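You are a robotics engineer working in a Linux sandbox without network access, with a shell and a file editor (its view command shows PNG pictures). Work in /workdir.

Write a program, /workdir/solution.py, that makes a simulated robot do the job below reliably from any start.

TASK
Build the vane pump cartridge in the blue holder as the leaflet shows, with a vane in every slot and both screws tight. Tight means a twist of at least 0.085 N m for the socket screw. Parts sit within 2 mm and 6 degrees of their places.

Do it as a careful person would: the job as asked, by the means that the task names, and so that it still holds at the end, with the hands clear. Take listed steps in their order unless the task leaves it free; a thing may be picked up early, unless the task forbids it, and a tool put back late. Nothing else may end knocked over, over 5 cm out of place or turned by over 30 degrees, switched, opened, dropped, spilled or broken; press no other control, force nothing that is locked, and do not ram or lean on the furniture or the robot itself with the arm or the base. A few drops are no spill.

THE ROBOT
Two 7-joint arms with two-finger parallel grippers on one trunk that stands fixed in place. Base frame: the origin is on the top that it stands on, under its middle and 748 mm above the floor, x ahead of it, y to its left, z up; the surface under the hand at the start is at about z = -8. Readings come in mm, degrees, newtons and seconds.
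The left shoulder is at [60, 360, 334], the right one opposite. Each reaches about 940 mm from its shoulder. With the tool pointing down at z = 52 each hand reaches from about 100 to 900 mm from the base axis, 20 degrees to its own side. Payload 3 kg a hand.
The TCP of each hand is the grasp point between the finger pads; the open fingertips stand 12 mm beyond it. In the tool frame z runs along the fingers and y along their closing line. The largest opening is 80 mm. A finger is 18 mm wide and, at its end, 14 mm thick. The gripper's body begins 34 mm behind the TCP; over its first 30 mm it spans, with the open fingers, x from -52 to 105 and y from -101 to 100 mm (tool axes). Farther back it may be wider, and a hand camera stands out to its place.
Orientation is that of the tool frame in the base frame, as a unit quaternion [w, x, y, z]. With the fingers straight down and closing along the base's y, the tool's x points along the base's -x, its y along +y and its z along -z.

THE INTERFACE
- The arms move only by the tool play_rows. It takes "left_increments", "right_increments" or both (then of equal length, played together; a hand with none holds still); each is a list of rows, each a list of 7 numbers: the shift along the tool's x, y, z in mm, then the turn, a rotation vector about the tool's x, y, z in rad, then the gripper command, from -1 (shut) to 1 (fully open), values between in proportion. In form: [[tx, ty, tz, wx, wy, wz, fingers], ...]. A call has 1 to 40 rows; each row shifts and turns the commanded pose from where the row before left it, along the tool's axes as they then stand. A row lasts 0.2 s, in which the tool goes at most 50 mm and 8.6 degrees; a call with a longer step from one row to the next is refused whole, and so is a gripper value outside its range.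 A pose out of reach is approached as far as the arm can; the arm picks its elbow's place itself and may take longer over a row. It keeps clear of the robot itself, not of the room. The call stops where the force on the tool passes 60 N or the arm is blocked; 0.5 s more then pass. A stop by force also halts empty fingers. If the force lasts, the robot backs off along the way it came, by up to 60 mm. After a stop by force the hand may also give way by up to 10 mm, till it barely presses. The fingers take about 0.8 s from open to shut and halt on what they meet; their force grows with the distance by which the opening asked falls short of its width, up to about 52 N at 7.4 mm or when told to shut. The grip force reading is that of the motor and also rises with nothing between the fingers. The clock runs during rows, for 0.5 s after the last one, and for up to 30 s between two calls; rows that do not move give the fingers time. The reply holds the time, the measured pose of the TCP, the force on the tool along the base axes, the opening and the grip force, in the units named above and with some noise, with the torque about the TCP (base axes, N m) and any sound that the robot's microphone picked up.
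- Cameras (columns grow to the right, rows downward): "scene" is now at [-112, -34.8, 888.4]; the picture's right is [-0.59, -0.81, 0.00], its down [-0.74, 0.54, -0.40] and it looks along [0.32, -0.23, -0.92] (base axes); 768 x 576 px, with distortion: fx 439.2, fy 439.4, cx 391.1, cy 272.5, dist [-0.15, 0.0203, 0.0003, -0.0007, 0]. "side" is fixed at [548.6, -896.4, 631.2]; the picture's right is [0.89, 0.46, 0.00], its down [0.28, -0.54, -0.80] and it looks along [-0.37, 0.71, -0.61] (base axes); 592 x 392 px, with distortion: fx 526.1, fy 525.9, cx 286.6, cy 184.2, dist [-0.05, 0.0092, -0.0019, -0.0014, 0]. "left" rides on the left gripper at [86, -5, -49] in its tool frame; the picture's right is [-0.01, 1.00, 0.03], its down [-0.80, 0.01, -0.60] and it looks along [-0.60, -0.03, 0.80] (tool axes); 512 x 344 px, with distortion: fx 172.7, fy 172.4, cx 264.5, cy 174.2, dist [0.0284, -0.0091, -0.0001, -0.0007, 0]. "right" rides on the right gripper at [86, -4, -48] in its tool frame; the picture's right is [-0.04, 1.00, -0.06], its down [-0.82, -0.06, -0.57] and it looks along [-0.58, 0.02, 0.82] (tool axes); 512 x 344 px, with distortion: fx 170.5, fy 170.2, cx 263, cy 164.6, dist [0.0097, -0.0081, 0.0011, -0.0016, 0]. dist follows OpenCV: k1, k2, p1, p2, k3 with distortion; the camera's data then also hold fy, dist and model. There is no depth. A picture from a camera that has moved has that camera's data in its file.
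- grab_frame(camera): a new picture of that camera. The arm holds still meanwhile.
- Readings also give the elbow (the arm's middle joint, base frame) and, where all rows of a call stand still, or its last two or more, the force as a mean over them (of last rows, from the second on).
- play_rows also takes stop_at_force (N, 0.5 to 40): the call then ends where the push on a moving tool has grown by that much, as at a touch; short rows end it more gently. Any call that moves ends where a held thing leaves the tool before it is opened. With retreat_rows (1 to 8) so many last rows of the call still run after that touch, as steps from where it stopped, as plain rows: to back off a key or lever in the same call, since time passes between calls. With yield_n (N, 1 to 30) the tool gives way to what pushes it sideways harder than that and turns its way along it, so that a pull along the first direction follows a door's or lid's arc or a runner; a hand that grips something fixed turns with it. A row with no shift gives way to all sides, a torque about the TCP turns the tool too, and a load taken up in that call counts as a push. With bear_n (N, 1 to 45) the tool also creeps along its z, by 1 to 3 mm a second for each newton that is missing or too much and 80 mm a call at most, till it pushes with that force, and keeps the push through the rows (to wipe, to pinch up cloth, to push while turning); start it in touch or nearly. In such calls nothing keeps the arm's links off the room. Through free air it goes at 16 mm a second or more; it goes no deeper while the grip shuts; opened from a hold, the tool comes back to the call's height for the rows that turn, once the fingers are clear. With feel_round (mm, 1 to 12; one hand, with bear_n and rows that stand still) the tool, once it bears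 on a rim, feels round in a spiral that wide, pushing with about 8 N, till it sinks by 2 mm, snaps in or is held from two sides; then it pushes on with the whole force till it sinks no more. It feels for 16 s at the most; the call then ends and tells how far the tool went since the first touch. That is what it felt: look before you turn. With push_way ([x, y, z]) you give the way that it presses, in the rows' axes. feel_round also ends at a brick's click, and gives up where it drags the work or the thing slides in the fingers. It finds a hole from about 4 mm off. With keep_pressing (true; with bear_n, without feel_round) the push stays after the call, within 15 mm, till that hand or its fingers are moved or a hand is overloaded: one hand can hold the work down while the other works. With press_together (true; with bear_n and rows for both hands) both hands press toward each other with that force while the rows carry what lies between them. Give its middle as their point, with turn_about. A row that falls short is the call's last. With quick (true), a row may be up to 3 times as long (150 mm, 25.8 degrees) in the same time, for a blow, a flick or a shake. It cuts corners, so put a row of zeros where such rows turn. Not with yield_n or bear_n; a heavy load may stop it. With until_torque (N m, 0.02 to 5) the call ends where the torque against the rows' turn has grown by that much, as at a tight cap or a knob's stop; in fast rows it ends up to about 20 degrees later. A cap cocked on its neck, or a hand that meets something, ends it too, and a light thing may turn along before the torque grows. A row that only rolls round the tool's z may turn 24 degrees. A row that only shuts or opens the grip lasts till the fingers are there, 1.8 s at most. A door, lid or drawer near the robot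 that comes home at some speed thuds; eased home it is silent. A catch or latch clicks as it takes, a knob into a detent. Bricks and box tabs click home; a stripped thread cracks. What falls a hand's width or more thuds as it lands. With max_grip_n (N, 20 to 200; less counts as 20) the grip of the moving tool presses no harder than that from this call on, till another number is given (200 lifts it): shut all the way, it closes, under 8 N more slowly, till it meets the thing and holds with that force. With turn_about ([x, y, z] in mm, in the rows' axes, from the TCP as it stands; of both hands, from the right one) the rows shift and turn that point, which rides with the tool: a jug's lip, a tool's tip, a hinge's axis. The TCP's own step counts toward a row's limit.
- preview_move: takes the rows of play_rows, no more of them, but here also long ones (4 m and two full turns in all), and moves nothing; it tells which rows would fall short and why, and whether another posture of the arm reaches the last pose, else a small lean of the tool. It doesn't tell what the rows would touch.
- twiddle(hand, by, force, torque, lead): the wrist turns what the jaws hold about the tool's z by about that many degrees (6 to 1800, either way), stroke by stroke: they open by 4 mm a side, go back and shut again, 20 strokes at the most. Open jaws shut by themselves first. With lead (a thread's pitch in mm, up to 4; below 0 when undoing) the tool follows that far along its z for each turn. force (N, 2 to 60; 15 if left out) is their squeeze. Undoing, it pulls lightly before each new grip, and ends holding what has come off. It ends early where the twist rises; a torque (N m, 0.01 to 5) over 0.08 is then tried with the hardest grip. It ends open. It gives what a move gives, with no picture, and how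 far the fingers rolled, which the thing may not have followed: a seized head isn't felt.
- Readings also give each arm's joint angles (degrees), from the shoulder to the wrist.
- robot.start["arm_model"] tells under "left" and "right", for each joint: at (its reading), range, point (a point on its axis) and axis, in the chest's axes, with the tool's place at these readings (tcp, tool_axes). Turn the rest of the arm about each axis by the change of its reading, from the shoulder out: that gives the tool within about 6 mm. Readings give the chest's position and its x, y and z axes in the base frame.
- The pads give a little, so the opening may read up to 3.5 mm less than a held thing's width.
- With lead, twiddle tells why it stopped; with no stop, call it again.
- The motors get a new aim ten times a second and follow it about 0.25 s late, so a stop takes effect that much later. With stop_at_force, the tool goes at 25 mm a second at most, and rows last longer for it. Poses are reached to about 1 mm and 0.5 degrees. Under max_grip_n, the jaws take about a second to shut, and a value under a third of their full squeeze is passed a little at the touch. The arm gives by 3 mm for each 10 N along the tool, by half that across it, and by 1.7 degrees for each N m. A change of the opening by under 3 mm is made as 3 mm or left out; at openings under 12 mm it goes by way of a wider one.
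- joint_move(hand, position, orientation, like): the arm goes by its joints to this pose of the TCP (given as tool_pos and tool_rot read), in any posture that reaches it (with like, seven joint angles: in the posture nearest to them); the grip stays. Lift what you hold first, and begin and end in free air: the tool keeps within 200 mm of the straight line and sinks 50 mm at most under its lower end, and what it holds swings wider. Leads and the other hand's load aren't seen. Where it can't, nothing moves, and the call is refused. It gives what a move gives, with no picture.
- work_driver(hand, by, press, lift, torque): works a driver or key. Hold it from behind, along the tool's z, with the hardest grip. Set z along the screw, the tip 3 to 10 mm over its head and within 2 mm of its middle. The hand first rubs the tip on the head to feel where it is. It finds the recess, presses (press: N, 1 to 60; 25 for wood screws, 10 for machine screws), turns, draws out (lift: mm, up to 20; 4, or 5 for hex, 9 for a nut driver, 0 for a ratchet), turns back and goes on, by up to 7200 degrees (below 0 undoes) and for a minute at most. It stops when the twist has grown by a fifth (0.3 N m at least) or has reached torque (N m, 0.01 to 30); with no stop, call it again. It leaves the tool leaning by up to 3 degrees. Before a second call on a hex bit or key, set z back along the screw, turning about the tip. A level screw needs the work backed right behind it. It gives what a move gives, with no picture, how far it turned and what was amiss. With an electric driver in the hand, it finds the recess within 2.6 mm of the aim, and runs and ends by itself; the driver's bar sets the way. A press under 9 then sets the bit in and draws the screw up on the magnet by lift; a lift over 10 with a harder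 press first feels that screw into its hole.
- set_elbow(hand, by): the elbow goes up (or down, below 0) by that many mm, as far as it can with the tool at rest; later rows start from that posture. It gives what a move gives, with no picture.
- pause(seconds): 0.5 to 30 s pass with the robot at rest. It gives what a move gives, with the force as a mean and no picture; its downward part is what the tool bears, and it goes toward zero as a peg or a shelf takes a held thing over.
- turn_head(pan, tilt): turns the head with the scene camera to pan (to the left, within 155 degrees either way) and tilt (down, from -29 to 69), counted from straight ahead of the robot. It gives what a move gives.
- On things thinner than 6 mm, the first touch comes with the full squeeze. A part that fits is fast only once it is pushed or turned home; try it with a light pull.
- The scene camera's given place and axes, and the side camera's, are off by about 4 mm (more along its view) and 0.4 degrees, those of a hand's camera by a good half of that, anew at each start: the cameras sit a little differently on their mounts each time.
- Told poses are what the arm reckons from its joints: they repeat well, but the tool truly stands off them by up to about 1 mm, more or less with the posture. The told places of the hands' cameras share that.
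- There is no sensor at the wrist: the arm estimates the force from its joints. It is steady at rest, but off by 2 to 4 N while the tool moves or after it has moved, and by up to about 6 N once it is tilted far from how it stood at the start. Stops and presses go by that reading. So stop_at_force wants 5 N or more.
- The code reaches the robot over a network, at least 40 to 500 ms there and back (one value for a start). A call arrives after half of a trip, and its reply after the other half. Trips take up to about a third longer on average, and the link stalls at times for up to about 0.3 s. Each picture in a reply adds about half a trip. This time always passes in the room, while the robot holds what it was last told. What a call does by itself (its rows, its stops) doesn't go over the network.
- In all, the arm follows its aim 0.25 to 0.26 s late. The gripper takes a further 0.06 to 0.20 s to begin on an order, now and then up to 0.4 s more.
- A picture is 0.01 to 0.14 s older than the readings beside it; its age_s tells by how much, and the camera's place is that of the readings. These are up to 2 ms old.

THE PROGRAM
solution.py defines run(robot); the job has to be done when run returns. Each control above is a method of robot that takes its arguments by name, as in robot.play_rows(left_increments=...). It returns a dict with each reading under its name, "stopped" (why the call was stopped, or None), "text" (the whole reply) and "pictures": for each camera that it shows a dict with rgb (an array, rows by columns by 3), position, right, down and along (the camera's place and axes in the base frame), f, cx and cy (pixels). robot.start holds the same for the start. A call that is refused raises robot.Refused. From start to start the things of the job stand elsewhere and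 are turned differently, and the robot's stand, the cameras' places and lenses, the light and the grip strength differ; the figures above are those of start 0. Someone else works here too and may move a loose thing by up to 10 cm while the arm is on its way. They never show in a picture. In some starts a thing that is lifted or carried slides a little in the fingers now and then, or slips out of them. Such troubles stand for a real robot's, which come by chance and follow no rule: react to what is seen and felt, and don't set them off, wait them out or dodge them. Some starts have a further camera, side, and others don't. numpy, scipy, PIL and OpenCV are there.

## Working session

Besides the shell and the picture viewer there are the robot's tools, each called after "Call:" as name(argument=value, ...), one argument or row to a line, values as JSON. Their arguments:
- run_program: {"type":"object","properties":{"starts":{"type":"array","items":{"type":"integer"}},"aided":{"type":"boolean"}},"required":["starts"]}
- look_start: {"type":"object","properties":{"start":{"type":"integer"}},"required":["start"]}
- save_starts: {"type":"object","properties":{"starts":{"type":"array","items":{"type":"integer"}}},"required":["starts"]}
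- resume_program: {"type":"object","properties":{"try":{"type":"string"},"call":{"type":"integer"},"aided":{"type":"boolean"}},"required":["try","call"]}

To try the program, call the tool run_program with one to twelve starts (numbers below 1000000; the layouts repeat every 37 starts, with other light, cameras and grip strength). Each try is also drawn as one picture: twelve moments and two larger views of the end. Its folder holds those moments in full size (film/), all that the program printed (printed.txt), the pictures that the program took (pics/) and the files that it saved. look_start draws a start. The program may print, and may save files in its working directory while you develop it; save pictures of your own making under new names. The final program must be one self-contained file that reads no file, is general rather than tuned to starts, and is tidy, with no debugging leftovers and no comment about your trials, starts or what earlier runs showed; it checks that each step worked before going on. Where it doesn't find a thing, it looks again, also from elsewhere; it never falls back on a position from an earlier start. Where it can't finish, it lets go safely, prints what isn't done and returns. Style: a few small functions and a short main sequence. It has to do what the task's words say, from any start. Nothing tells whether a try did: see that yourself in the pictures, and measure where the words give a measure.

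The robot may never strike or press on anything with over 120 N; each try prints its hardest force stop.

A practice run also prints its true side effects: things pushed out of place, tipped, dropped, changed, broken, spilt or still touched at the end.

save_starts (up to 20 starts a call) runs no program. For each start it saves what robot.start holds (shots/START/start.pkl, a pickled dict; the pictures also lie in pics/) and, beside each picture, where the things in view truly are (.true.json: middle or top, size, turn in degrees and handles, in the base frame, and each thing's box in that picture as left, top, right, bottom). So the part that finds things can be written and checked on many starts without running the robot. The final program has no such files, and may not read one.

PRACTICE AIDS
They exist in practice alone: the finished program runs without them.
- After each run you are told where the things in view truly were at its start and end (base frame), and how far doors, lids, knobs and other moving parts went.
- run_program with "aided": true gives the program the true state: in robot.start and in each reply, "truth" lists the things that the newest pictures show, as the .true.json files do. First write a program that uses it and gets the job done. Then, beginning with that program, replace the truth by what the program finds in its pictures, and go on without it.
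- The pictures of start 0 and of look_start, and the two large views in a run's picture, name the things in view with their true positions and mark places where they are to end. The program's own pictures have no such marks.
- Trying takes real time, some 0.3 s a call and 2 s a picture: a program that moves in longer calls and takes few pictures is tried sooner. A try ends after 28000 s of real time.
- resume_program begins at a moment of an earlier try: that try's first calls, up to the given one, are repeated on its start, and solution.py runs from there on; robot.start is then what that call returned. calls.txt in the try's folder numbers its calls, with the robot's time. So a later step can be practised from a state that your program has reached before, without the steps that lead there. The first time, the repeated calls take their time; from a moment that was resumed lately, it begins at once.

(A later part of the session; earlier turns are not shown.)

```bash
cd /workdir; wc -l src/*.py; cat src/b_arm.py
```

```text
  385 src/a_vision.py
  182 src/b_arm.py
  240 src/c_bench.py
  346 src/d_find.py
  693 src/e_job.py
 1846 total


# ---------------------------------------------------------------- arms

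TOOL = frame(pitch=180)  # the tool frame of the interface, in the hand's frame
WRIST = frame(z=207)
ROOM = 12  # how much wider than a part the fingers open


class Arm:
    """One arm with its hand and camera. With the wrist flipped, it reaches in close to its own base."""

    def __init__(self, robot, name):
        self.robot, self.name = robot, name
        self.side = 1 if name == "right" else -1
        self.shoulder = np.add(robot.start["arm_model"][name]["point"][1], robot.start["chest position"])
        self.ready = frame(380, -300, 400) if name == "right" else frame(318, -9, 400)
        self.rest = frame(330, -330, 620) if name == "right" else frame(400, 190, 700)
        self.opening, self.flipped, self.parked = 80.0, False, False
        self.load, self.hold = None, 0.0
        self.bias, self.correction = np.eye(4), np.eye(4)  # of the places that it tells, and of its camera
        self.note(robot.start)
        self.mount = inverse(self.pose) @ View(robot.start["pictures"][name]).camera

    def note(self, reply):
        """Takes the readings from a reply, and sees that the load is still held."""
        self.pose = self.bias @ frame(*reply[self.name + "_tool_pos"])
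        self.pose[:3, :3] = Rotation.from_quat(np.roll(reply[self.name + "_tool_rot"], -1)).as_matrix() @ TOOL[:3, :3]
        self.width, self.force, (_, _, self.twist), self.joints, self.elbow = (
            reply[f"{self.name}_{key}"] for key in ("width", "force", "wrist_torque", "joint angles", "elbow"))
        if self.load and (self.width < 0.5 * self.hold or "left the tool" in str(reply.get("stopped"))):
            thing, self.load = self.load, None
            thing.lose()
            raise Slipped(f"the {thing.kind} slipped out of the fingers")
        return reply

    def rows(self, path, step, turn):
        rows, here = [], self.pose
        for goal in path:
            change = inverse(here @ TOOL) @ goal @ TOOL
            shift, twist = change[:3, 3], Rotation.from_matrix(change[:3, :3]).as_rotvec()
            count = int(max(length(shift) / step, np.degrees(length(twist)) / turn)) + 1
            rows += [[*Rotation.from_rotvec(-twist * i / count).apply(shift / count), *(twist / count),
                      min(self.opening / 40 - 1, 1)] for i in range(count)]
            here = goal
        return np.array(rows).tolist()

    def reaches(self, path):
        rows = self.rows(path[::-1 - len(path) // 36][::-1], 1000, 90)
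        return "every row is in reach" in self.robot.preview_move(**{self.name + "_increments": rows})["text"]

    def move(self, *path, step=35.0, turn=8.4, **options):
        """Goes through the poses. Tells whether it got through without a stop."""
        rows = self.rows(path, step, turn)
        for first in range(0, len(rows), 40):
            reply = self.note(self.robot.play_rows(**{self.name + "_increments": rows[first:first + 40]}, **options))
            if reply["stopped"]:
                return False
        return True

    def touch(self, pose, force=8):
        """Goes slowly toward a pose. Tells whether it met something."""
        return not self.move(pose, step=3, stop_at_force=force)

    def settle(self, pose, within, below=0.0):
        """Nudges the hand till the point so far below its TCP stands right. The joints stick, so it takes tries."""
        for _ in range(6):
            miss = carry(pose - self.pose, [0, 0, -below])
            if length(miss[:2]) < within and abs(miss[2]) < max(within, 0.8) or length(self.force) > 14:
                return
            self.move(frame(*0.8 * miss) @ self.pose)
            within *= 1.15
        if length(miss) > within + 3:
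            raise OutOfReach(f"the {self.name} hand falls short of {pose[:3, 3].round()}")

    def set_fingers(self, opening):
        self.opening = opening
        self.move(*[self.pose] * 3)

    def grasp(self, thing, width):
        self.set_fingers(0)
        if not (1 < self.width < width + 5 if thing.lost_at else max(1, width - 2.3) < self.width < width + 1.1):
            found = self.width
            self.set_fingers(max(found, width) + ROOM)
            raise Missing(f"the fingers closed to {found} mm on the {thing.kind}")
        seat = inverse(self.pose) @ thing.pose
        seat[1, 3] = 0
        self.load, self.hold = thing, self.width
        thing.parent, thing.seat, thing.lost_at, thing.misses = self, seat, None, []

    def release(self):
        self.load = None
        self.set_fingers(self.hold + ROOM - 1)

    def look(self):
        view = View(self.robot.grab_frame(camera=self.name)["pictures"][self.name])
        view.hand, view.width = self.bias @ view.camera @ inverse(self.mount), self.width
        view.camera = self.bias @ view.camera @ self.correction
        return view

    def links(self):
        """Points round the upper arm and round the forearm."""
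        ball = 140 * unit([corner for corner in product((-1, 0, 1), repeat=3) if any(corner)])
        return [np.vstack([ball + self.elbow, ball + end]) for end in (self.shoulder, (self.pose @ WRIST)[:3, 3])]

    def bearing(self, pose, flipped):
        """A pose as seen from the shoulder: azimuth, radius, height, the hand's roll, pitch and lean."""
        x, y, z, yaw, pitch, lean = numbers(frame(*-self.shoulder[:2]) @ pose)
        azimuth, middle = np.degrees(np.arctan2(y, x)), 180 if flipped else 55
        return np.array([azimuth, np.hypot(x, y), z, wrap(self.side * (yaw - azimuth) - middle), pitch, lean])

    def here(self):
        """The hand's own bearing. The last joint tells which way round it has rolled."""
        bearing, roll = self.bearing(self.pose, self.flipped), -50 - self.joints[6]
        bearing[3] = roll + wrap(bearing[3] - roll)
        return bearing

    def at(self, azimuth, radius, z, roll, pitch=0.0, lean=0.0):
        yaw = azimuth + self.side * (roll + (180 if self.flipped else 55))
        return frame(*(self.shoulder[:2] + polar(radius, azimuth)), z, yaw, pitch, lean)

    def slack(self, pose, flipped):
        """How far a pose lies within the arm's reach, in mm or degrees."""
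        azimuth, radius, z, roll = self.bearing(pose @ WRIST, flipped)[:4]
        span = np.hypot(radius + (60 if flipped else -80), z - self.shoulder[2])
        flipped_room = min(572 - z - 0.86 * radius, 4000 * (pose[2, 2] - 0.98)) if flipped else np.inf
        off_mast = length(polar(min(radius, 360), min(self.side * azimuth, 108)) - [-120, 360]) - 70
        return min(span - 200, 712 - span, 135 - abs(roll), 150 - abs(azimuth), flipped_room, off_mast)

    def path(self, corners):
        """The poses of a path that goes round the shoulder from bearing to bearing."""
        path = []
        for a, b in zip(corners, corners[1:]):
            azimuth, radius, z, roll, pitch, lean = b - a
            way = length([np.radians(azimuth) * max(a[1], b[1]), radius, z])
            count = int(np.ceil(max(way / 33, length([azimuth + self.side * roll, pitch, lean]) / 7.8) - 0.02))
            path += [self.at(*(a + (b - a) * (i + 1) / count)) for i in range(count)]
        return path

    def take_posture(self, pose, like):
        orientation = np.roll(Rotation.from_matrix((pose @ TOOL)[:3, :3]).as_quat(), 1)
        self.note(self.robot.joint_move(hand=self.name, position=pose[:3, 3].tolist(),
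                                        orientation=orientation.tolist(), like=like))

    def flip_poses(self):
        return [self.at(-100, *rest) for rest in
                ([(210, 130, -110), (240, 110, -90), (230, 150, -90), (200, 110, -70), (220, 130, -50)] if self.flipped
                 else [(340, 200, 35), (330, 150, 35), (400, 200, 35), (360, 150, 0), (360, 220, 70)])]

    def flip(self):
        """Flips the wrist over, beside the robot. The hand has to be empty and to stand at a flip pose."""
        self.flipped = not self.flipped
        for pose in self.flip_poses():
            with suppress(self.robot.Refused):
                return self.take_posture(pose, [-112, 0, 0, 158, -145, -20, 55] if self.flipped
                                         else [-100, -20, 0, 165, 0, 40, -90])
        self.flipped = not self.flipped
        raise Trouble("the wrist does not flip")

    def twisted(self):
        """Whether the elbow has swung far out, as it does over many moves."""
        return abs(self.joints[2]) > 35 or abs(self.joints[0] - self.bearing(self.pose, False)[0] * self.side) > 60

    def lift_elbow(self):
        shoulder, twist = np.sin(np.radians(self.joints[1:3]))
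        if abs(shoulder * twist) > 0.25 and not self.flipped:
            self.note(self.robot.set_elbow(hand=self.name, by=200))

    def unwind(self):
        """Turns the shoulder back. The hand has to stand at its ready pose."""
        with suppress(self.robot.Refused):
            self.take_posture(self.ready, [10, -45, 0, 146, 0, 77, 10] if self.side > 0
                              else [55, -19, 0, 129, 0, 70, 55])

    def park(self):
        """Lifts the hand out of the way of the other arm and of the scene camera."""
        self.move(at_height(self.pose, max(400, self.pose[2, 3])), self.rest, step=48)
        self.parked = True

    def unpark(self):
        self.move(self.ready, step=48)
        self.parked = False
```

```bash
cd /workdir; cat src/c_bench.py
```

```text
# ---------------------------------------------------------------- the bench

def patch(width, depth, z, spacing=10):
    """Points all over a level oblong."""
    return np.array([(x, y, z) for x in np.linspace(-width / 2, width / 2, int(width / spacing) + 2)
                     for y in np.linspace(-depth / 2, depth / 2, int(depth / spacing) + 2)])


def drum(radius, *heights):
    return np.array([(x, y, z) for z in heights for x, y in circle(radius)[::2 if radius < 40 else 4]])


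SHAPES = {name: np.vstack(parts) for name, parts in {
    "holder": [patch(124, 96, 12), drum(38, 17), drum(32, 17), drum(5.5, 28, 42, 56), drum(3, 23) + [0, 29.4, 0],
               *[drum(6, 17) + [x, y, 0] for x, y in oblong(104, 76)[:4]]],
    "vane block": [patch(140, 66, 14)], "pin block": [patch(186, 50, 27)],
    "port plate": [drum(30, 0, 14), drum(20, 14)], "pressure plate": [drum(30, 0, 12), drum(12, 26)],
    "cam ring": [drum(30, 0, 24), drum(22, 24)], "rotor": [drum(18.5, 0, 24), drum(9, 24)],
    "vane": [patch(10, 3, z) for z in np.linspace(0, 23.5, 6)], "dowel": [drum(2.5, *np.linspace(0, 46, 10))],
    "screw": [drum(2.2, *range(0, 45, 5)), drum(5, 45, 51)],
    "key": [drum(2.5, *range(0, 66, 5)), *[patch(72, 17, z) for z in (67, 75, 84)]],
}.items()}

# The ways in which a part may come to lie after a fall. stand: the part's own frame in the frame of the fallen one.
# grip: where it is held so that the other hand can take it from its top.
Fall = namedtuple("Fall", "part stand grip")
FALLS = {"flat vane": Fall("vane", frame(-11.75, 0, 1.5, 90, 0, 90), frame(-10, 0, 12)),
         "vane on edge": Fall("vane", frame(-11.75, 0, 5, 0, 90), frame(-10, 0, 12)),
         "lying dowel": Fall("dowel", frame(-23, 0, 2.5, 90, 0, 90), frame(-10, 0, 12)),
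         "lying screw": Fall("screw", frame(-25.5, 0, 3, 90, 0, 87.5), frame(-8, 0, 12)),
         "lying key": Fall("key", frame(-42, 0, 2.5, 90, 0, 86), frame(2, 0, 12)),
         "upturned port plate": Fall("port plate", frame(z=14, roll=180), frame(z=19)),
         "upturned cam ring": Fall("cam ring", frame(z=24, roll=180), frame(z=22)),
         "upturned pressure plate": Fall("pressure plate", frame(z=26, roll=180), frame(z=28))}
SHAPES |= {kind: carry(fall.stand, SHAPES[fall.part]) for kind, fall in FALLS.items()}

MAST = np.vstack([drum(55, 20, 55), patch(190, 70, 95) - [25, 0, 0], patch(190, 70, 110) - [25, 0, 0],
                  *[patch(44, 44, z, 30) - [0.23 * (z - 105), 0, 0] for z in range(110, 500, 25)]])
HAND = np.vstack([patch(18, 60, 0), *[patch(106, 200, z, 30) for z in (40, 90, 140)]])
ARM_BASE = np.vstack([patch(250, 205, 0, 30) - [22, 0, 0], drum(99, *range(20, 300, 40)), drum(125, 330)])


class Thing:
    """Something on the bench. Its seat is its pose on its parent (a thing or an arm), or on the table.

    A part too slender to stand by itself has a store: the seats of the block that it comes in. A part that is not
    square lies or is held askew, and has to be put aside before it can be put in. A pose is always level; the lean
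    tells how a part truly lies in it.
    """

    def __init__(self, kind, seat, store=None):
        self.kind, self.seat, self.store, self.parent = kind, seat, store, store and store.parent
        self.square, self.lean, self.lost_at, self.misses, self.misfits = True, frame(), None, [], 0

    def lose(self):
        """Notes that the part has to be searched for round its last pose."""
        self.seat, self.parent = upright(self.pose), None
        self.lost_at = tuple(self.seat[:2, 3])

    @property
    def part(self):
        return FALLS[self.kind].part if self.kind in FALLS else self.kind

    @property
    def held(self):
        return isinstance(self.parent, Arm)

    @property
    def pose(self):
        return self.parent.pose @ self.seat if self.parent else self.seat

    @property
    def lying(self):
        return bool(self.store) and self.kind in FALLS

    @property
    def shape(self):
        return carry(self.lean, SHAPES[self.kind])

    @property
    def points(self):
        return carry(self.pose, self.shape)


def hand_boxes(opening, other_opening, load=None):
    """Boxes round one half of a hand that moves between two openings, and round its load: lowest, highest x, y, z."""
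    near, far = sorted((opening / 2, other_opening / 2))
    boxes = [[-9, near, -12, 9, far + 14, 10], [-11, near, 10, 11, far + 25, 34], [-32, -1, 34, 32, 104, 135],
             [30, -1, 42, 53, 18, 88], [-120, -1, 42, -30, 22, 105], [-48, -1, 135, 48, 48, 265]]
    if load:
        points = carry(load.seat, load.shape)
        boxes.append([*points.min(0), *points.max(0)])
    return np.array(boxes)[:, None]


def box_corners(boxes):
    return np.array([corner for box in boxes for corner in product(*box.reshape(2, 3).T)])


HAND_BODY = box_corners(hand_boxes(0, 0)[2:])


def clearance(pose, boxes, points):
    """The least gap between the hand and the points."""
    local = carry(inverse(pose), points)
    local[:, 1] = abs(local[:, 1])
    local = local[(local[:, 1] < 135) & (abs(local[:, 0] + 33) < 117) & (local[:, 2] > boxes[..., 2].min() - 30)]
    return np.maximum(boxes[..., :3] - local, local - boxes[..., 3:]).max(-1).min(initial=30)


class Bench:
    """The robot and what it knows of the things before it."""

    def __init__(self, robot):
        self.robot = robot
        self.left, self.right = Arm(robot, "left"), Arm(robot, "right")
        self.bases = [ARM_BASE + arm.shoulder * [1, 1, 0] for arm in (self.left, self.right)]
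        self.things, self.dead_ends = {}, []
        self.leeway = 0  # how far the boxes round a hand, which are generous, may reach into obstacles
        self.leaflet_foot, self.leaflet = None, np.zeros((0, 3))
        self.table, self.scene_error = -5.0, np.zeros(3)
        self.first_view, self.first_poses = None, {}

    def other(self, arm):
        return self.left if arm is self.right else self.right

    def obstacles(self, *without):
        things = [thing.points for thing in self.things.values() if thing not in without and not thing.lost_at]
        return np.vstack([self.leaflet, MAST, *self.bases, *things])

    def bar(self, arm, pose):
        self.dead_ends.append(((arm, arm.flipped), pose))

    def barred(self, arm, flipped, pose):
        """Whether the arm has failed to get to this very pose, or thrice to get its wrist there."""
        ends = [end for posture, end in self.dead_ends if posture == (arm, flipped)
                and distance(pose @ WRIST, end @ WRIST) < 25]
        return len(ends) > 2 or any(length((pose - end)[:3, :3]) < 0.5 for end in ends)

    def margin(self, points):
        """How far points lie from the back of the bench, where unknown things stand: far off, behind the leaflet."""
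        return np.maximum(440 - length(points[..., :2] - self.things["holder"].pose[:2, 3], axis=-1),
                          (self.leaflet_foot[:3, 3] - points) @ self.leaflet_foot[:3, 1] - 40)

    def gap(self, pose, boxes, points):
        """The least gap between the hand and the points, the table (its fingers aside) or the back of the bench."""
        height = (HAND_BODY @ pose[2, :3]).min() + pose[2, 3] - self.table
        return min(clearance(pose, boxes, points), height, max(self.margin(pose[:3, 3]), height - 380))

    def strain(self, arm, flipped, poses, boxes, points):
        """How near the limits of reach and the obstacles these poses lie; infinite if beyond."""
        slack = min(arm.slack(pose, flipped) for pose in poses)
        if slack < -12 or any(self.barred(arm, flipped, pose) for pose in poses):
            return np.inf
        gap = min(self.gap(pose, boxes, points) for pose in poses)
        return 6 * np.exp(-slack / 20) + 6 * np.exp(-gap / 4) if gap > -self.leeway else np.inf

    def routes(self, arm, goal):
        """Paths to the goal that keep off the obstacles: over them if it can be, else by ever better detours."""
        points = np.vstack([self.obstacles(arm.load), carry(self.other(arm).pose, HAND)])
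        boxes = hand_boxes(arm.width, arm.width if arm.load else arm.opening, arm.load)

        def room(pose):
            return self.gap(pose, boxes, points), arm.slack(pose, arm.flipped)

        start, end = arm.here(), arm.bearing(goal, arm.flipped)
        best, least, refused, chance = None, np.inf, 0, np.random.default_rng(0)
        for trial in range(600):
            corners = np.array([start, start, (start + end) / 2, end, end])
            corners[1:4, 2] = np.maximum(corners[1:4, 2], min(max(start[2], end[2]), 220) + 25 * (trial % 8))
            if trial >= 8:
                corners = corners if least == np.inf or trial % 4 == 0 else best.copy()
                corners[1:4] += chance.normal(size=(3, 6)) * [12, 50, 35, 25, 8, 0] * (chance.random((3, 6)) < 0.35)
                corners[:, 2] = np.maximum(corners[:, 2], min(start[2], end[2]))
            path = arm.path(corners) + [goal]
            gain = np.outer(range(len(path) + 1), [1, 1 + refused / 2]) - 3
            enough = np.array([18, 6 * refused - 7]) - trial / 42
            wanted = np.minimum(np.minimum(room(arm.pose) + gain[1:], room(goal) + gain[-2::-1]), enough)
            lack = np.maximum(wanted - [room(pose) for pose in path], 0).sum()
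            if lack + len(path) < least:
                best, least = corners, lack + len(path)
            if not lack:
                yield path
                least, refused = np.inf, refused + 1

    def route(self, arm, goal, *beyond):
        """A path to the goal from which the arm can go on through further poses, if there is one."""
        return next((path for path in islice(self.routes(arm, goal), 12) if arm.reaches([*path, *beyond])), None)

    def travel(self, arm, goal, *beyond):
        """Goes round the obstacles to a pose in free air, or notes a dead end."""
        path = self.route(arm, goal, *beyond)
        if not path:
            self.bar(arm, [goal, *beyond][-1])
            raise OutOfReach(f"the {arm.name} hand finds no way to {goal[:3, 3].round()}")
        if not arm.move(*path) or distance(goal, arm.pose) > 15:
            raise Missing(f"the {arm.name} hand was stopped on its way to {goal[:3, 3].round()}")
        arm.lift_elbow()
        arm.settle(goal, 4)

    def set_wrist(self, arm, flipped):
        if arm.flipped != flipped:
            self.travel(arm, arm.flip_poses()[0])
            arm.flip()

    def put_away(self, arm):
        if not arm.parked:
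            self.set_wrist(arm, False)
            try:
                self.travel(arm, arm.ready)
            finally:
                if arm.twisted() and arm.pose[2, 3] > 350:
                    arm.unwind()
            arm.park()

    def engage(self, arm, flipped):
        """Makes this arm, in this posture, the one at work."""
        self.put_away(self.other(arm))
        if abs(arm.joints[2]) > 60 and not arm.flipped:
            self.put_away(arm)
        if arm.parked:
            arm.unpark()
        self.set_wrist(arm, flipped)

    def postures(self):
        """Each arm and posture, with the cost of changing to it."""
        return [(arm, flipped, 0.8 * arm.parked + 0.8 * (arm.flipped != flipped) + 6 * flipped)
                for arm, flipped in ((self.left, False), (self.right, False), (self.right, True))]

    def look_at(self, arm, above):
        """Takes a picture from near a pose, with the camera as nearly over the TCP's place as there is room."""
        boxes = hand_boxes(arm.width, arm.width if arm.load else arm.opening, arm.load)
        points = self.obstacles(arm.load)
        ahead = upright(above)[:3, 0]
        shift = min((0, 12, 24, 35, 46),
                    key=lambda x: self.strain(arm, arm.flipped, [frame(*x * ahead) @ above], boxes, points) - x / 12)
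        self.travel(arm, frame(*shift * ahead) @ above)
        return arm.look()
```

```bash
cd /workdir; sed -n 1,430p src/e_job.py
```

```text
# ---------------------------------------------------------------- moving parts

# How a part is held. height: the TCP over its foot; turn: the step between the hand's possible turns on it.
Handling = namedtuple("Handling", "height turn")
HANDLING = {"port plate": Handling(19, 15), "dowel": Handling(42, 15), "rotor": Handling(20, 15),
            "cam ring": Handling(18, 15), "vane": Handling(25, 180), "pressure plate": Handling(15, 15),
            "screw": Handling(48, 15), "key": Handling(76, 180)}
PRESS_FIT = "dowel", "port plate"
TIGHT = 0.27  # N m: well over what a screw needs, and well under what turns the cartridge off the holder's pin
EASED_OFF = frame(yaw=5)

# Where a part goes: one of the seats on a parent. Heights over the seat: where it is clear of everything, where it
# meets a rim (any number of these), and where it is let go. An arm that is unfit must not bring it there.
Target = namedtuple("Target", "parent seats heights unfit", defaults=[()])
Move = namedtuple("Move", "cost arm flipped grip seat", defaults=[None] * 4)


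def turns(seats, step):
    return [seat @ frame(yaw=yaw) for seat in seats for yaw in range(0, 360, step)]


def seat_pose(target, seat):
    return target.parent.pose @ seat if target.parent else seat


def over_seat(target, seat, grip, stage=0):
    """The pose of a hand that holds a part at one of the heights over a seat."""
    return raised(seat_pose(target, seat) @ grip, target.heights[stage])


def free_seats(bench, thing, target):
    taken = [other.seat for other in bench.things.values()
             if thing.store and other.store and other is not thing and other.parent is target.parent]
    return [seat for seat in target.seats if all(distance(seat, other) > 3 for other in taken)]


def between_pads(shape, grip):
    """The points of a part that lie between the pads, in the hand's frame."""
    points = carry(inverse(grip), shape)
    return points[(abs(points[:, 0]) < 11) & (points[:, 2] > -15)]


def grip_width(shape, grip):
    return np.ptp(between_pads(shape, grip)[:, 1])


def square_grips(kind):
    """The grips by which a part is put in or, if it has fallen over, handed over."""
    if kind in HANDLING:
        return turns([frame(z=HANDLING[kind].height)], HANDLING[kind].turn)
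    return [turn @ FALLS[kind].grip for turn in turns([frame()], 15 if "upturned" in kind else PERIODS[kind])]


def laid_flat(thing):
    """The turn that lays a leaning round part down, at least so far that it settles on its face."""
    turn = frame()
    if thing.part in ROUNDS:
        turn[:3, :3] = Rotation.from_rotvec(np.cross(thing.lean[:3, 2], [0, 0, 1])).as_matrix()
        turn[2, 3] = -carry(turn, thing.shape)[:, 2].min()
    return turn


def leaning_grips(thing):
    """Grips on a round part's rim that close level and keep the hand off the table, also once it is laid flat."""
    shape, hand, flat = SHAPES[thing.kind], box_corners(hand_boxes(60, 60)), laid_flat(thing)
    top, width = shape[shape[:, 0] > 15, 2].max(), ROUNDS[thing.part][1]
    grips = [thing.lean @ frame(0, 0, top - depth + abs(pitch) / 40, yaw, pitch) @ frame(z=4.5)
             for yaw, pitch, depth in product(range(0, 360, 10), range(-90, 91, 5), (0, width / 3))]
    return [grip for grip in grips if abs(grip[2, 1]) < 0.15
            and all(pose[2, 2] > 0.63 and carry(pose, hand)[:, 2].min() > 0.5 for pose in (grip, flat @ grip))]


def low_grips(thing):
    """Grips on a lying part, across it or along it, ever more askew, off its middle and leaning."""
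    shape, chance = thing.shape, np.random.default_rng(0)
    for trial in range(1500):
        skew, along, pitch = chance.uniform(-1, 1, 3) * min(1, trial // 4 / 60)
        turn = frame(yaw=90 * trial + 20 * skew)
        span = carry(inverse(turn), shape)[:, 0]
        spot = turn @ frame((min(span) + max(span) + along * (np.ptp(span) + 12)) / 2)
        _, y, z = between_pads(shape, spot).T
        grip = spot @ frame(0, (min(y) + max(y)) / 2, min(z) + 6 * pitch ** 2, 0, 40 * pitch * abs(pitch)) @ frame(z=12)
        x, y, z = between_pads(shape, grip).T
        caught = y[(abs(x) < 5.5) & (z > -10.4)]
        if len(caught) and np.ptp(y) < min(66, np.ptp(caught) + 2.5):
            yield grip


def any_grips(thing):
    """The grips that do for putting a part aside."""
    return list(low_grips(thing)) if thing.lying else square_grips(thing.kind) if thing.store else leaning_grips(thing)


def awkwardness(thing, grip):
    """The cost of a grip that lies off the part's middle, is shallow, leans, or closes askew on a lying part."""
    lean, skew = abs(1 - grip[2, 2]), 1 - abs(grip[:, 1] @ thing.lean[:, :2]).max()
    usual = HANDLING[thing.kind].height if thing.kind in HANDLING else FALLS[thing.kind].grip[2, 3]
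    off = length(grip[:2, 3] - thing.shape.mean(0)[:2]) + max(0, (inverse(thing.lean) @ grip)[2, 3] - usual)
    return off / 6 + (30 * lean ** 0.5 + 15 * skew if thing.lying else 4 * lean)


def approach(thing, pose, grip):
    """Where the hand stands over a part, and where it grasps it."""
    return [pose @ grip @ frame(z=thing.shape[:, 2].max() + 32 - grip[2, 3]), pose @ grip]


def cheapest(moves):
    return min(moves, key=lambda move: move.cost, default=Move(np.inf))


class Planner:
    """Weighs the ways to pick up a thing and to put it down. A way that is barred costs infinitely much."""

    def __init__(self, bench, thing, *ignored):
        self.bench, self.thing, self.points, self.known = bench, thing, bench.obstacles(thing, *ignored), {}

    def cost(self, move, poses):
        """The cost of standing at these poses, the lowest last, and of looking at the work from over it."""
        width = round(grip_width(self.thing.shape, move.grip))
        key = move.arm, move.flipped, width, (poses[-1].round(2) + 0.0).tobytes()
            floor = poses[-1][2, 3] - 9.5 if self.thing.lying else -np.inf  # the fingers may touch what it lies on
            room = hand_boxes(0 if self.thing.lying else width, width + ROOM), self.points[self.points[:, 2] > floor]
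            self.known[key] = self.bench.strain(move.arm, move.flipped, poses, *room)
            if self.known[key] < np.inf:
                self.known[key] += min(3, self.bench.strain(move.arm, move.flipped, [poses[0] @ frame(46)], *room))

    def put_down(self, move, target):
        """Completes a move with the free seat that is reached most easily."""
        def cost(seat):
            return move.cost + self.cost(move, [over_seat(target, seat, move.grip, stage) for stage in (0, -1)])

        return cheapest(move._replace(seat=seat, cost=cost(seat)) for seat in free_seats(self.bench, self.thing, target))

    def transfer(self, start, target, grips=None):
        picks = [Move(change + awkwardness(self.thing, grip), arm, flipped, grip)
                 for grip in grips or square_grips(self.thing.kind)
                 for arm, flipped, change in self.bench.postures() if arm not in target.unfit]
        picks = [move._replace(cost=move.cost + self.cost(move, approach(self.thing, start, move.grip)))
                 for move in picks]
        best = Move(np.inf)
        for move in sorted(picks, key=lambda move: move.cost):
            if move.cost < best.cost - 0.5:
                best = cheapest([best, self.put_down(move, target)])
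        return best


def free_spots(bench, thing):
    """Places on the table with room round them: near the holder, near the thing, and before either arm."""
    points, holder = bench.obstacles(thing), bench.things["holder"].pose
    spots = [frame(x, y, bench.table) for x in range(170, 471, 25) for y in range(-400, 201, 25)
             if length(holder[:2, 3] - [x, y]) < 330]
    rooms = [min(60, *length(points[:, :2] - spot[:2, 3], axis=1) - np.clip(points[:, 2] - bench.table, 0, 70))
             for spot in spots]
    best = {i for near in (holder, thing.pose, frame(300, 50), frame(260, -330))
            for i in np.argsort([0.1 * distance(spot, near) - room for spot, room in zip(spots, rooms)])[:2]}
    return Target(None, turns([spots[i] for i in best], 45), (25, 0))


def stopovers(bench, thing, target):
    """The places to put a thing aside from which it is brought to the target most easily."""
    planner = Planner(bench, Thing(thing.kind, thing.seat, thing.store), thing)
    store = thing.kind in HANDLING and thing.misfits < 4 and thing.store or free_spots(bench, thing)
    costs = [planner.transfer(seat_pose(store, seat), target).cost for seat in store.seats]
    return store._replace(seats=[seat for seat, cost in zip(store.seats, costs) if cost <= min(costs) + 4])


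def fetch(bench, thing, target, grips=None, lift=True):
    """Picks up a thing, if a hand can bring it to the target. It first looks, till plan and picture agree."""
    for _ in range(25):
        move = Planner(bench, thing).transfer(thing.pose, target, grips)
        print('plan', thing.kind, round(float(move.cost), 1), move.cost < np.inf and (move.arm.name, move.flipped, numbers(move.grip)[[0, 1, 3, 4]].round().tolist()))  # DEV
        if move.cost == np.inf:
            return False
        bench.engage(move.arm, move.flipped)
        move.arm.opening = grip_width(thing.shape, move.grip) + ROOM
        with suppress(OutOfReach):
            if thing.lost_at or stands_as_known(bench, thing, move):
                above, grasp = approach(thing, thing.pose, move.grip)
                bench.travel(move.arm, above, grasp)
                if not grips or bench.route(move.arm, over_seat(target, move.seat, move.grip)):
                    pick(bench, move.arm, thing, move.grip, lift)
                    return True
                bench.bar(move.arm, grasp)
    raise Missing(f"the {thing.kind} cannot be picked up")


def stands_as_known(bench, thing, move):
    before = thing.pose
    view = aim(bench, move.arm, approach(thing, before, move.grip)[0], thing.parent or thing)
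    if thing.kind == "port plate" != which_plate(view, thing.pose):
        other = bench.things["pressure plate"]
        thing.seat, other.seat = other.seat, thing.seat
    return distance(before, thing.pose) < 6 and abs(numbers(inverse(before) @ thing.pose)[3]) < 6


def pick(bench, arm, thing, grip, lift):
    """Grasps a part. Beside a lying one, the fingertips first go down till they touch."""
    above, grasp = approach(thing, thing.pose, grip)
    near = above @ frame(z=-14)
    arm.move(near, near, near)
    arm.settle(near, 1.0)
    try:
        if not arm.touch(raised(grasp, -8 * thing.lying), 10) and not thing.lying:
            arm.settle(grasp, 0.8)
        elif rise(arm.pose, grasp) > (2.5 + 1.5 * thing.lying if thing.store else 5):
            raise Missing(f"the fingers met something on their way to the {thing.kind}")
        elif thing.lying:
            thing.seat = raised(thing.seat, rise(arm.pose, grasp))
        arm.grasp(thing, grip_width(thing.shape, grip))
    except Missing:
        thing.misses.append(thing.pose)
        if thing.lost_at:
            bench.bar(arm, grasp)
        elif len(thing.misses) > 1:
            thing.lose()
        raise
    print(' held', arm.width, numbers(inverse(grip) @ inverse(thing.seat))[:4])  # DEV
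    if lift:
        arm.move(raised(above, 4), step=12)


def meetings(bench, giver, grips):
    """Pairs of poses at which both hands can hold a part, the lowest first. The grips are in the giver's frame."""
    points, boxes, pitch = bench.obstacles(giver.load), hand_boxes(0, 80), 40 * grips[0][2, 2] - 45
    for z, y, x in product((110, 220, 330), (0, -70, 60, -140), (430, 370)):
        give = frame(x, y, bench.table + z - 1.6 * pitch, 90 * giver.side, pitch)
        get = max((give @ grip for grip in grips), key=lambda pose: 2 * pose[0, 0] + pose[2, 0])
        if all(clearance(pose @ frame(z=back), boxes, points) > 25 for pose in (give, get) for back in (0, 90)):
            yield give, get


def hand_over(bench, thing):
    """Rights a part that has fallen over: the other hand takes it from its top, with the fingers crosswise."""
    giver, taker, fall = thing.parent, bench.other(thing.parent), FALLS[thing.kind]
    part = thing.seat @ fall.stand
    if part[0, 2] < -0.5:
        part = thing.seat @ frame(yaw=180) @ fall.stand
    grips = [part @ grip @ frame(z=1.5) for grip in square_grips(fall.part)]
    for give, get in meetings(bench, giver, sorted(grips, key=lambda grip: abs(grip[1, 1]))[:2]):
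        print(' meet', numbers(give).round(), numbers(get).round())  # DEV
        with suppress(OutOfReach):
            bench.travel(giver, give)
            taker.parked = False
            bench.travel(taker, get @ frame(z=90), get)
            break
    else:
        raise Trouble("the hands find no place to meet")
    get, thing.square = giver.pose @ inverse(give) @ get, False
    width = grip_width(SHAPES[fall.part], square_grips(fall.part)[0])
    taker.opening = width + ROOM
    taker.move(*[get @ frame(z=30)] * 3, step=15)
    taker.settle(get @ frame(z=30), 0.8)
    try:
        if taker.touch(get, 10):
            raise Trouble(f"the {taker.name} hand met something as it reached for the {fall.part}")
        taker.settle(get, 0.5)
        taker.grasp(thing, width)
        thing.kind, thing.seat, thing.square = fall.part, upright(inverse(taker.pose) @ giver.pose @ part), True
        print(' taken', taker.width, numbers(inverse(taker.pose) @ giver.pose @ part))  # DEV
        thing.seat[1, 3] = 0
        giver.release()
        giver.move(giver.pose @ frame(z=50), step=12)
    finally:
        taker.move(taker.pose @ frame(z=60), step=12)
    bench.put_away(giver)


def hover(arm, pose):
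    """Brings the load's foot right over its hole, down to a pose or to where it touches."""
    if rise(arm.pose, pose) > 3:
        arm.touch(pose)
    arm.settle(raised(pose, max(0, rise(arm.pose, pose))), 0.3, -arm.load.seat[2, 3])


def lower(arm, home, heights):
    """Lowers the load past each rim, feeling for the way in where it catches. Tells whether it got past them all."""
    for rim, floor in zip(heights[1:-1], [*np.add(heights[2:-1], 4), heights[-1]]):
        hover(arm, raised(home, rim + 2))
        goal, unloaded = raised(home, floor - 2), arm.force
        for force, radius in ((8, 3), (14, 5), (14, 5)):
            if arm.touch(goal, force) and rise(arm.pose, home) > rim - 1.5:
                arm.move(*[arm.pose] * 6, bear_n=10, feel_round=radius)
            print(' down', rim, numbers(inverse(home) @ arm.pose)[:4])  # DEV
            if rise(arm.pose, home) < floor + 1.5:
                break
            goal = at_height(frame(*0.2 * np.subtract(arm.force, unloaded)) @ arm.pose, goal[2, 3])
        if rise(arm.pose, home) > max(rim - 3, floor + 1.5):
            return False
    return rise(arm.pose, home) < heights[-1] + 8


def best_seat(bench, thing, target):
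    """The seat for a thing that is held, if its hand gets to one."""
    move = Planner(bench, thing).put_down(Move(0, thing.parent, thing.parent.flipped, inverse(thing.seat)), target)
    return move.seat if move.cost < np.inf else None


def mid_air(bench, thing, target):
    """Where a part that has fallen over goes first. The other hand has to be able to bring it on from there."""
    part = Thing(thing.part, thing.seat, thing.store)
    planner, grip = Planner(bench, part, thing), square_grips(part.kind)[0]
    unfit = [bench.other(arm) for arm in (bench.left, bench.right) if thing.store
             and all(planner.put_down(Move(0, arm, False, grip), goal).cost > 30 for goal in (target, thing.store))]
    return Target(None, turns([frame(300, -100, 300)], 45), (0,), unfit)


def take(bench, thing, target):
    """Gets a part upright into a hand that can bring it to the target, if need be by way of a stopover."""
    for _ in range(8):
        goal = mid_air(bench, thing, target) if thing.kind in FALLS else target
        if thing.square and (best_seat(bench, thing, goal) is not None if thing.held else fetch(bench, thing, goal)):
            if goal is target:
                return thing.parent
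            hand_over(bench, thing)
        else:
            put_aside(bench, thing, stopovers(bench, thing, goal))
            find_fallen(bench, thing)
    raise Trouble(f"no hand gets a good hold of the {thing.kind}")


def put_aside(bench, thing, target):
    target = target._replace(seats=[seat @ laid_flat(thing) for seat in target.seats])
    if not thing.held and not fetch(bench, thing, target, any_grips(thing)):
        return drag_out(bench, thing)
    thing.square = False
    place(bench, thing, target)


def fingertip_poses(thing):
    """Poses in which the shut fingertips rest on a part, ever more leaning and off its middle, with their costs."""
    chance, corner = np.random.default_rng(0), thing.shape.max(0)
    for spread in np.linspace(0.2, 1, 2500):
        x, y, aside, pitch = chance.uniform(-spread, spread, 4)
        spot = frame(*corner * [0.7 * x, 0.5 * y, 1], chance.uniform(0, 360), 35 * pitch)
        yield thing.pose @ spot @ frame(-8 * np.sign(pitch), 10 * aside, 12), 5 * length([x, y, aside, pitch])


def drag_out(bench, thing):
    """Drags a part out of a tight spot, under the shut fingertips. One that stands on its rim is pulled over."""
    def tightness(shift):
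        gaps = [walls.query(thing.points[:, :2] + share * shift)[0].min() for share in (0.2, 0.5, 1)]
        return 10 * np.exp(-np.array(gaps) / 15).sum() - abs(shift @ (thing.pose @ thing.lean)[:2, 2])

    def weighed(move, pose):
        return move.cost + bench.strain(move.arm, move.flipped, [pose], hand_boxes(0, 0), points)

    points = bench.obstacles(thing)
    points = points[points[:, 2] > thing.pose[2, 3] + 2.5]
    walls = spatial.KDTree(points[:, :2])
    shifts = [frame(*shift) for shift in sorted(polar(40, np.arange(0, 360, 20)), key=tightness)[:5]]
    moves = [Move(change + effort, arm, flipped, start)
             for start, effort in fingertip_poses(thing) for arm, flipped, change in bench.postures()]
    moves = sorted((move._replace(cost=weighed(move, move.grip)) for move in moves), key=lambda move: move.cost)
    cost, arm, flipped, start, shift = cheapest(move._replace(cost=rank + weighed(move, shift @ move.grip), seat=shift)
                                                for move in moves[:100] for rank, shift in enumerate(shifts))
    print('drag', round(cost, 1), cost < np.inf and (arm.name, flipped, numbers(inverse(thing.pose) @ start), shift[:2, 3]))  # DEV
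    if thing.parent or cost == np.inf:
        raise Cramped(f"no hand can take the {thing.kind}")
    bench.engage(arm, flipped)
    arm.set_fingers(0)
    bench.travel(arm, start @ frame(z=30), start)
    arm.settle(start @ frame(z=30), 1.0)
    arm.touch(start @ frame(z=-6))
    arm.move(shift @ arm.pose, step=3, bear_n=7)
    arm.move(arm.pose @ frame(z=40), step=12)
    thing.seat = shift @ thing.seat
    thing.lose()


def place(bench, thing, target):
    """Puts a part that is held into its place, and sees that it is there. On the bare table it may tip or roll."""
    arm, grip = thing.parent, inverse(thing.seat)
    bench.engage(arm, arm.flipped)
    seat = best_seat(bench, thing, target)
    if seat is None:
        raise Trouble(f"the {thing.kind} cannot be put down")
    if target.parent:
        aim(bench, arm, over_seat(target, seat, grip), target.parent)
        in_hand(bench, thing)  # DEV
        grip = inverse(thing.seat)
    home, over = seat_pose(target, seat) @ grip, over_seat(target, seat, grip)
    bench.travel(arm, over, over_seat(target, seat, grip, -1))
    try:
        if not insert(arm, home, target):
            arm.move(over, step=12)
            thing.misfits += 1
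            thing.square = thing.misfits % 2 > 0
            raise Trouble(f"the {thing.kind} does not go into its place")
    except Slipped:
        if rise(arm.pose, home) > target.heights[1] + 3:
            raise
        arm.release()
    thing.parent, thing.seat, thing.square, thing.lost_at = target.parent, seat, True, None
    arm.move(over if target.parent else arm.pose @ frame(z=40), step=20)
    if not target.parent:
        thing.misfits = 0
        thing.lose()
    elif not seated(bench, arm, thing):
        thing.lose()
        raise Trouble(f"the {thing.kind} is not in its place")


def insert(arm, home, target):
    """Lowers the load into its seat and lets go. Tells whether it went in; if not, it is still held."""
    if not target.parent:
        arm.touch(raised(home, -3))
    elif target.parent.kind == "rotor":
        return drop_in(arm, home, target.heights)
    elif not lower(arm, home, target.heights):
        return False
    elif (arm.load.kind, target.parent.kind) == PRESS_FIT and not press_home(arm, home):
        return False
    arm.release()
    return True


def drop_in(arm, home, heights):
    """Starts a vane in its slot, shifting it about under a light push where it catches, and lets it drop."""
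    vane, (_, rim, started), way = arm.load, heights, np.linspace(0, 1, 36) ** 0.5
    shifts = iter(np.diff(polar(2.5 * way, 1080 * way), axis=0))
    hover(arm, raised(home, rim + 2))
    arm.touch(raised(home, started - 2))
    for _ in way[1:]:
        if rise(arm.pose, home) < started:
            print(' down', _, numbers(inverse(home) @ arm.pose)[:4])  # DEV
            arm.release()
```

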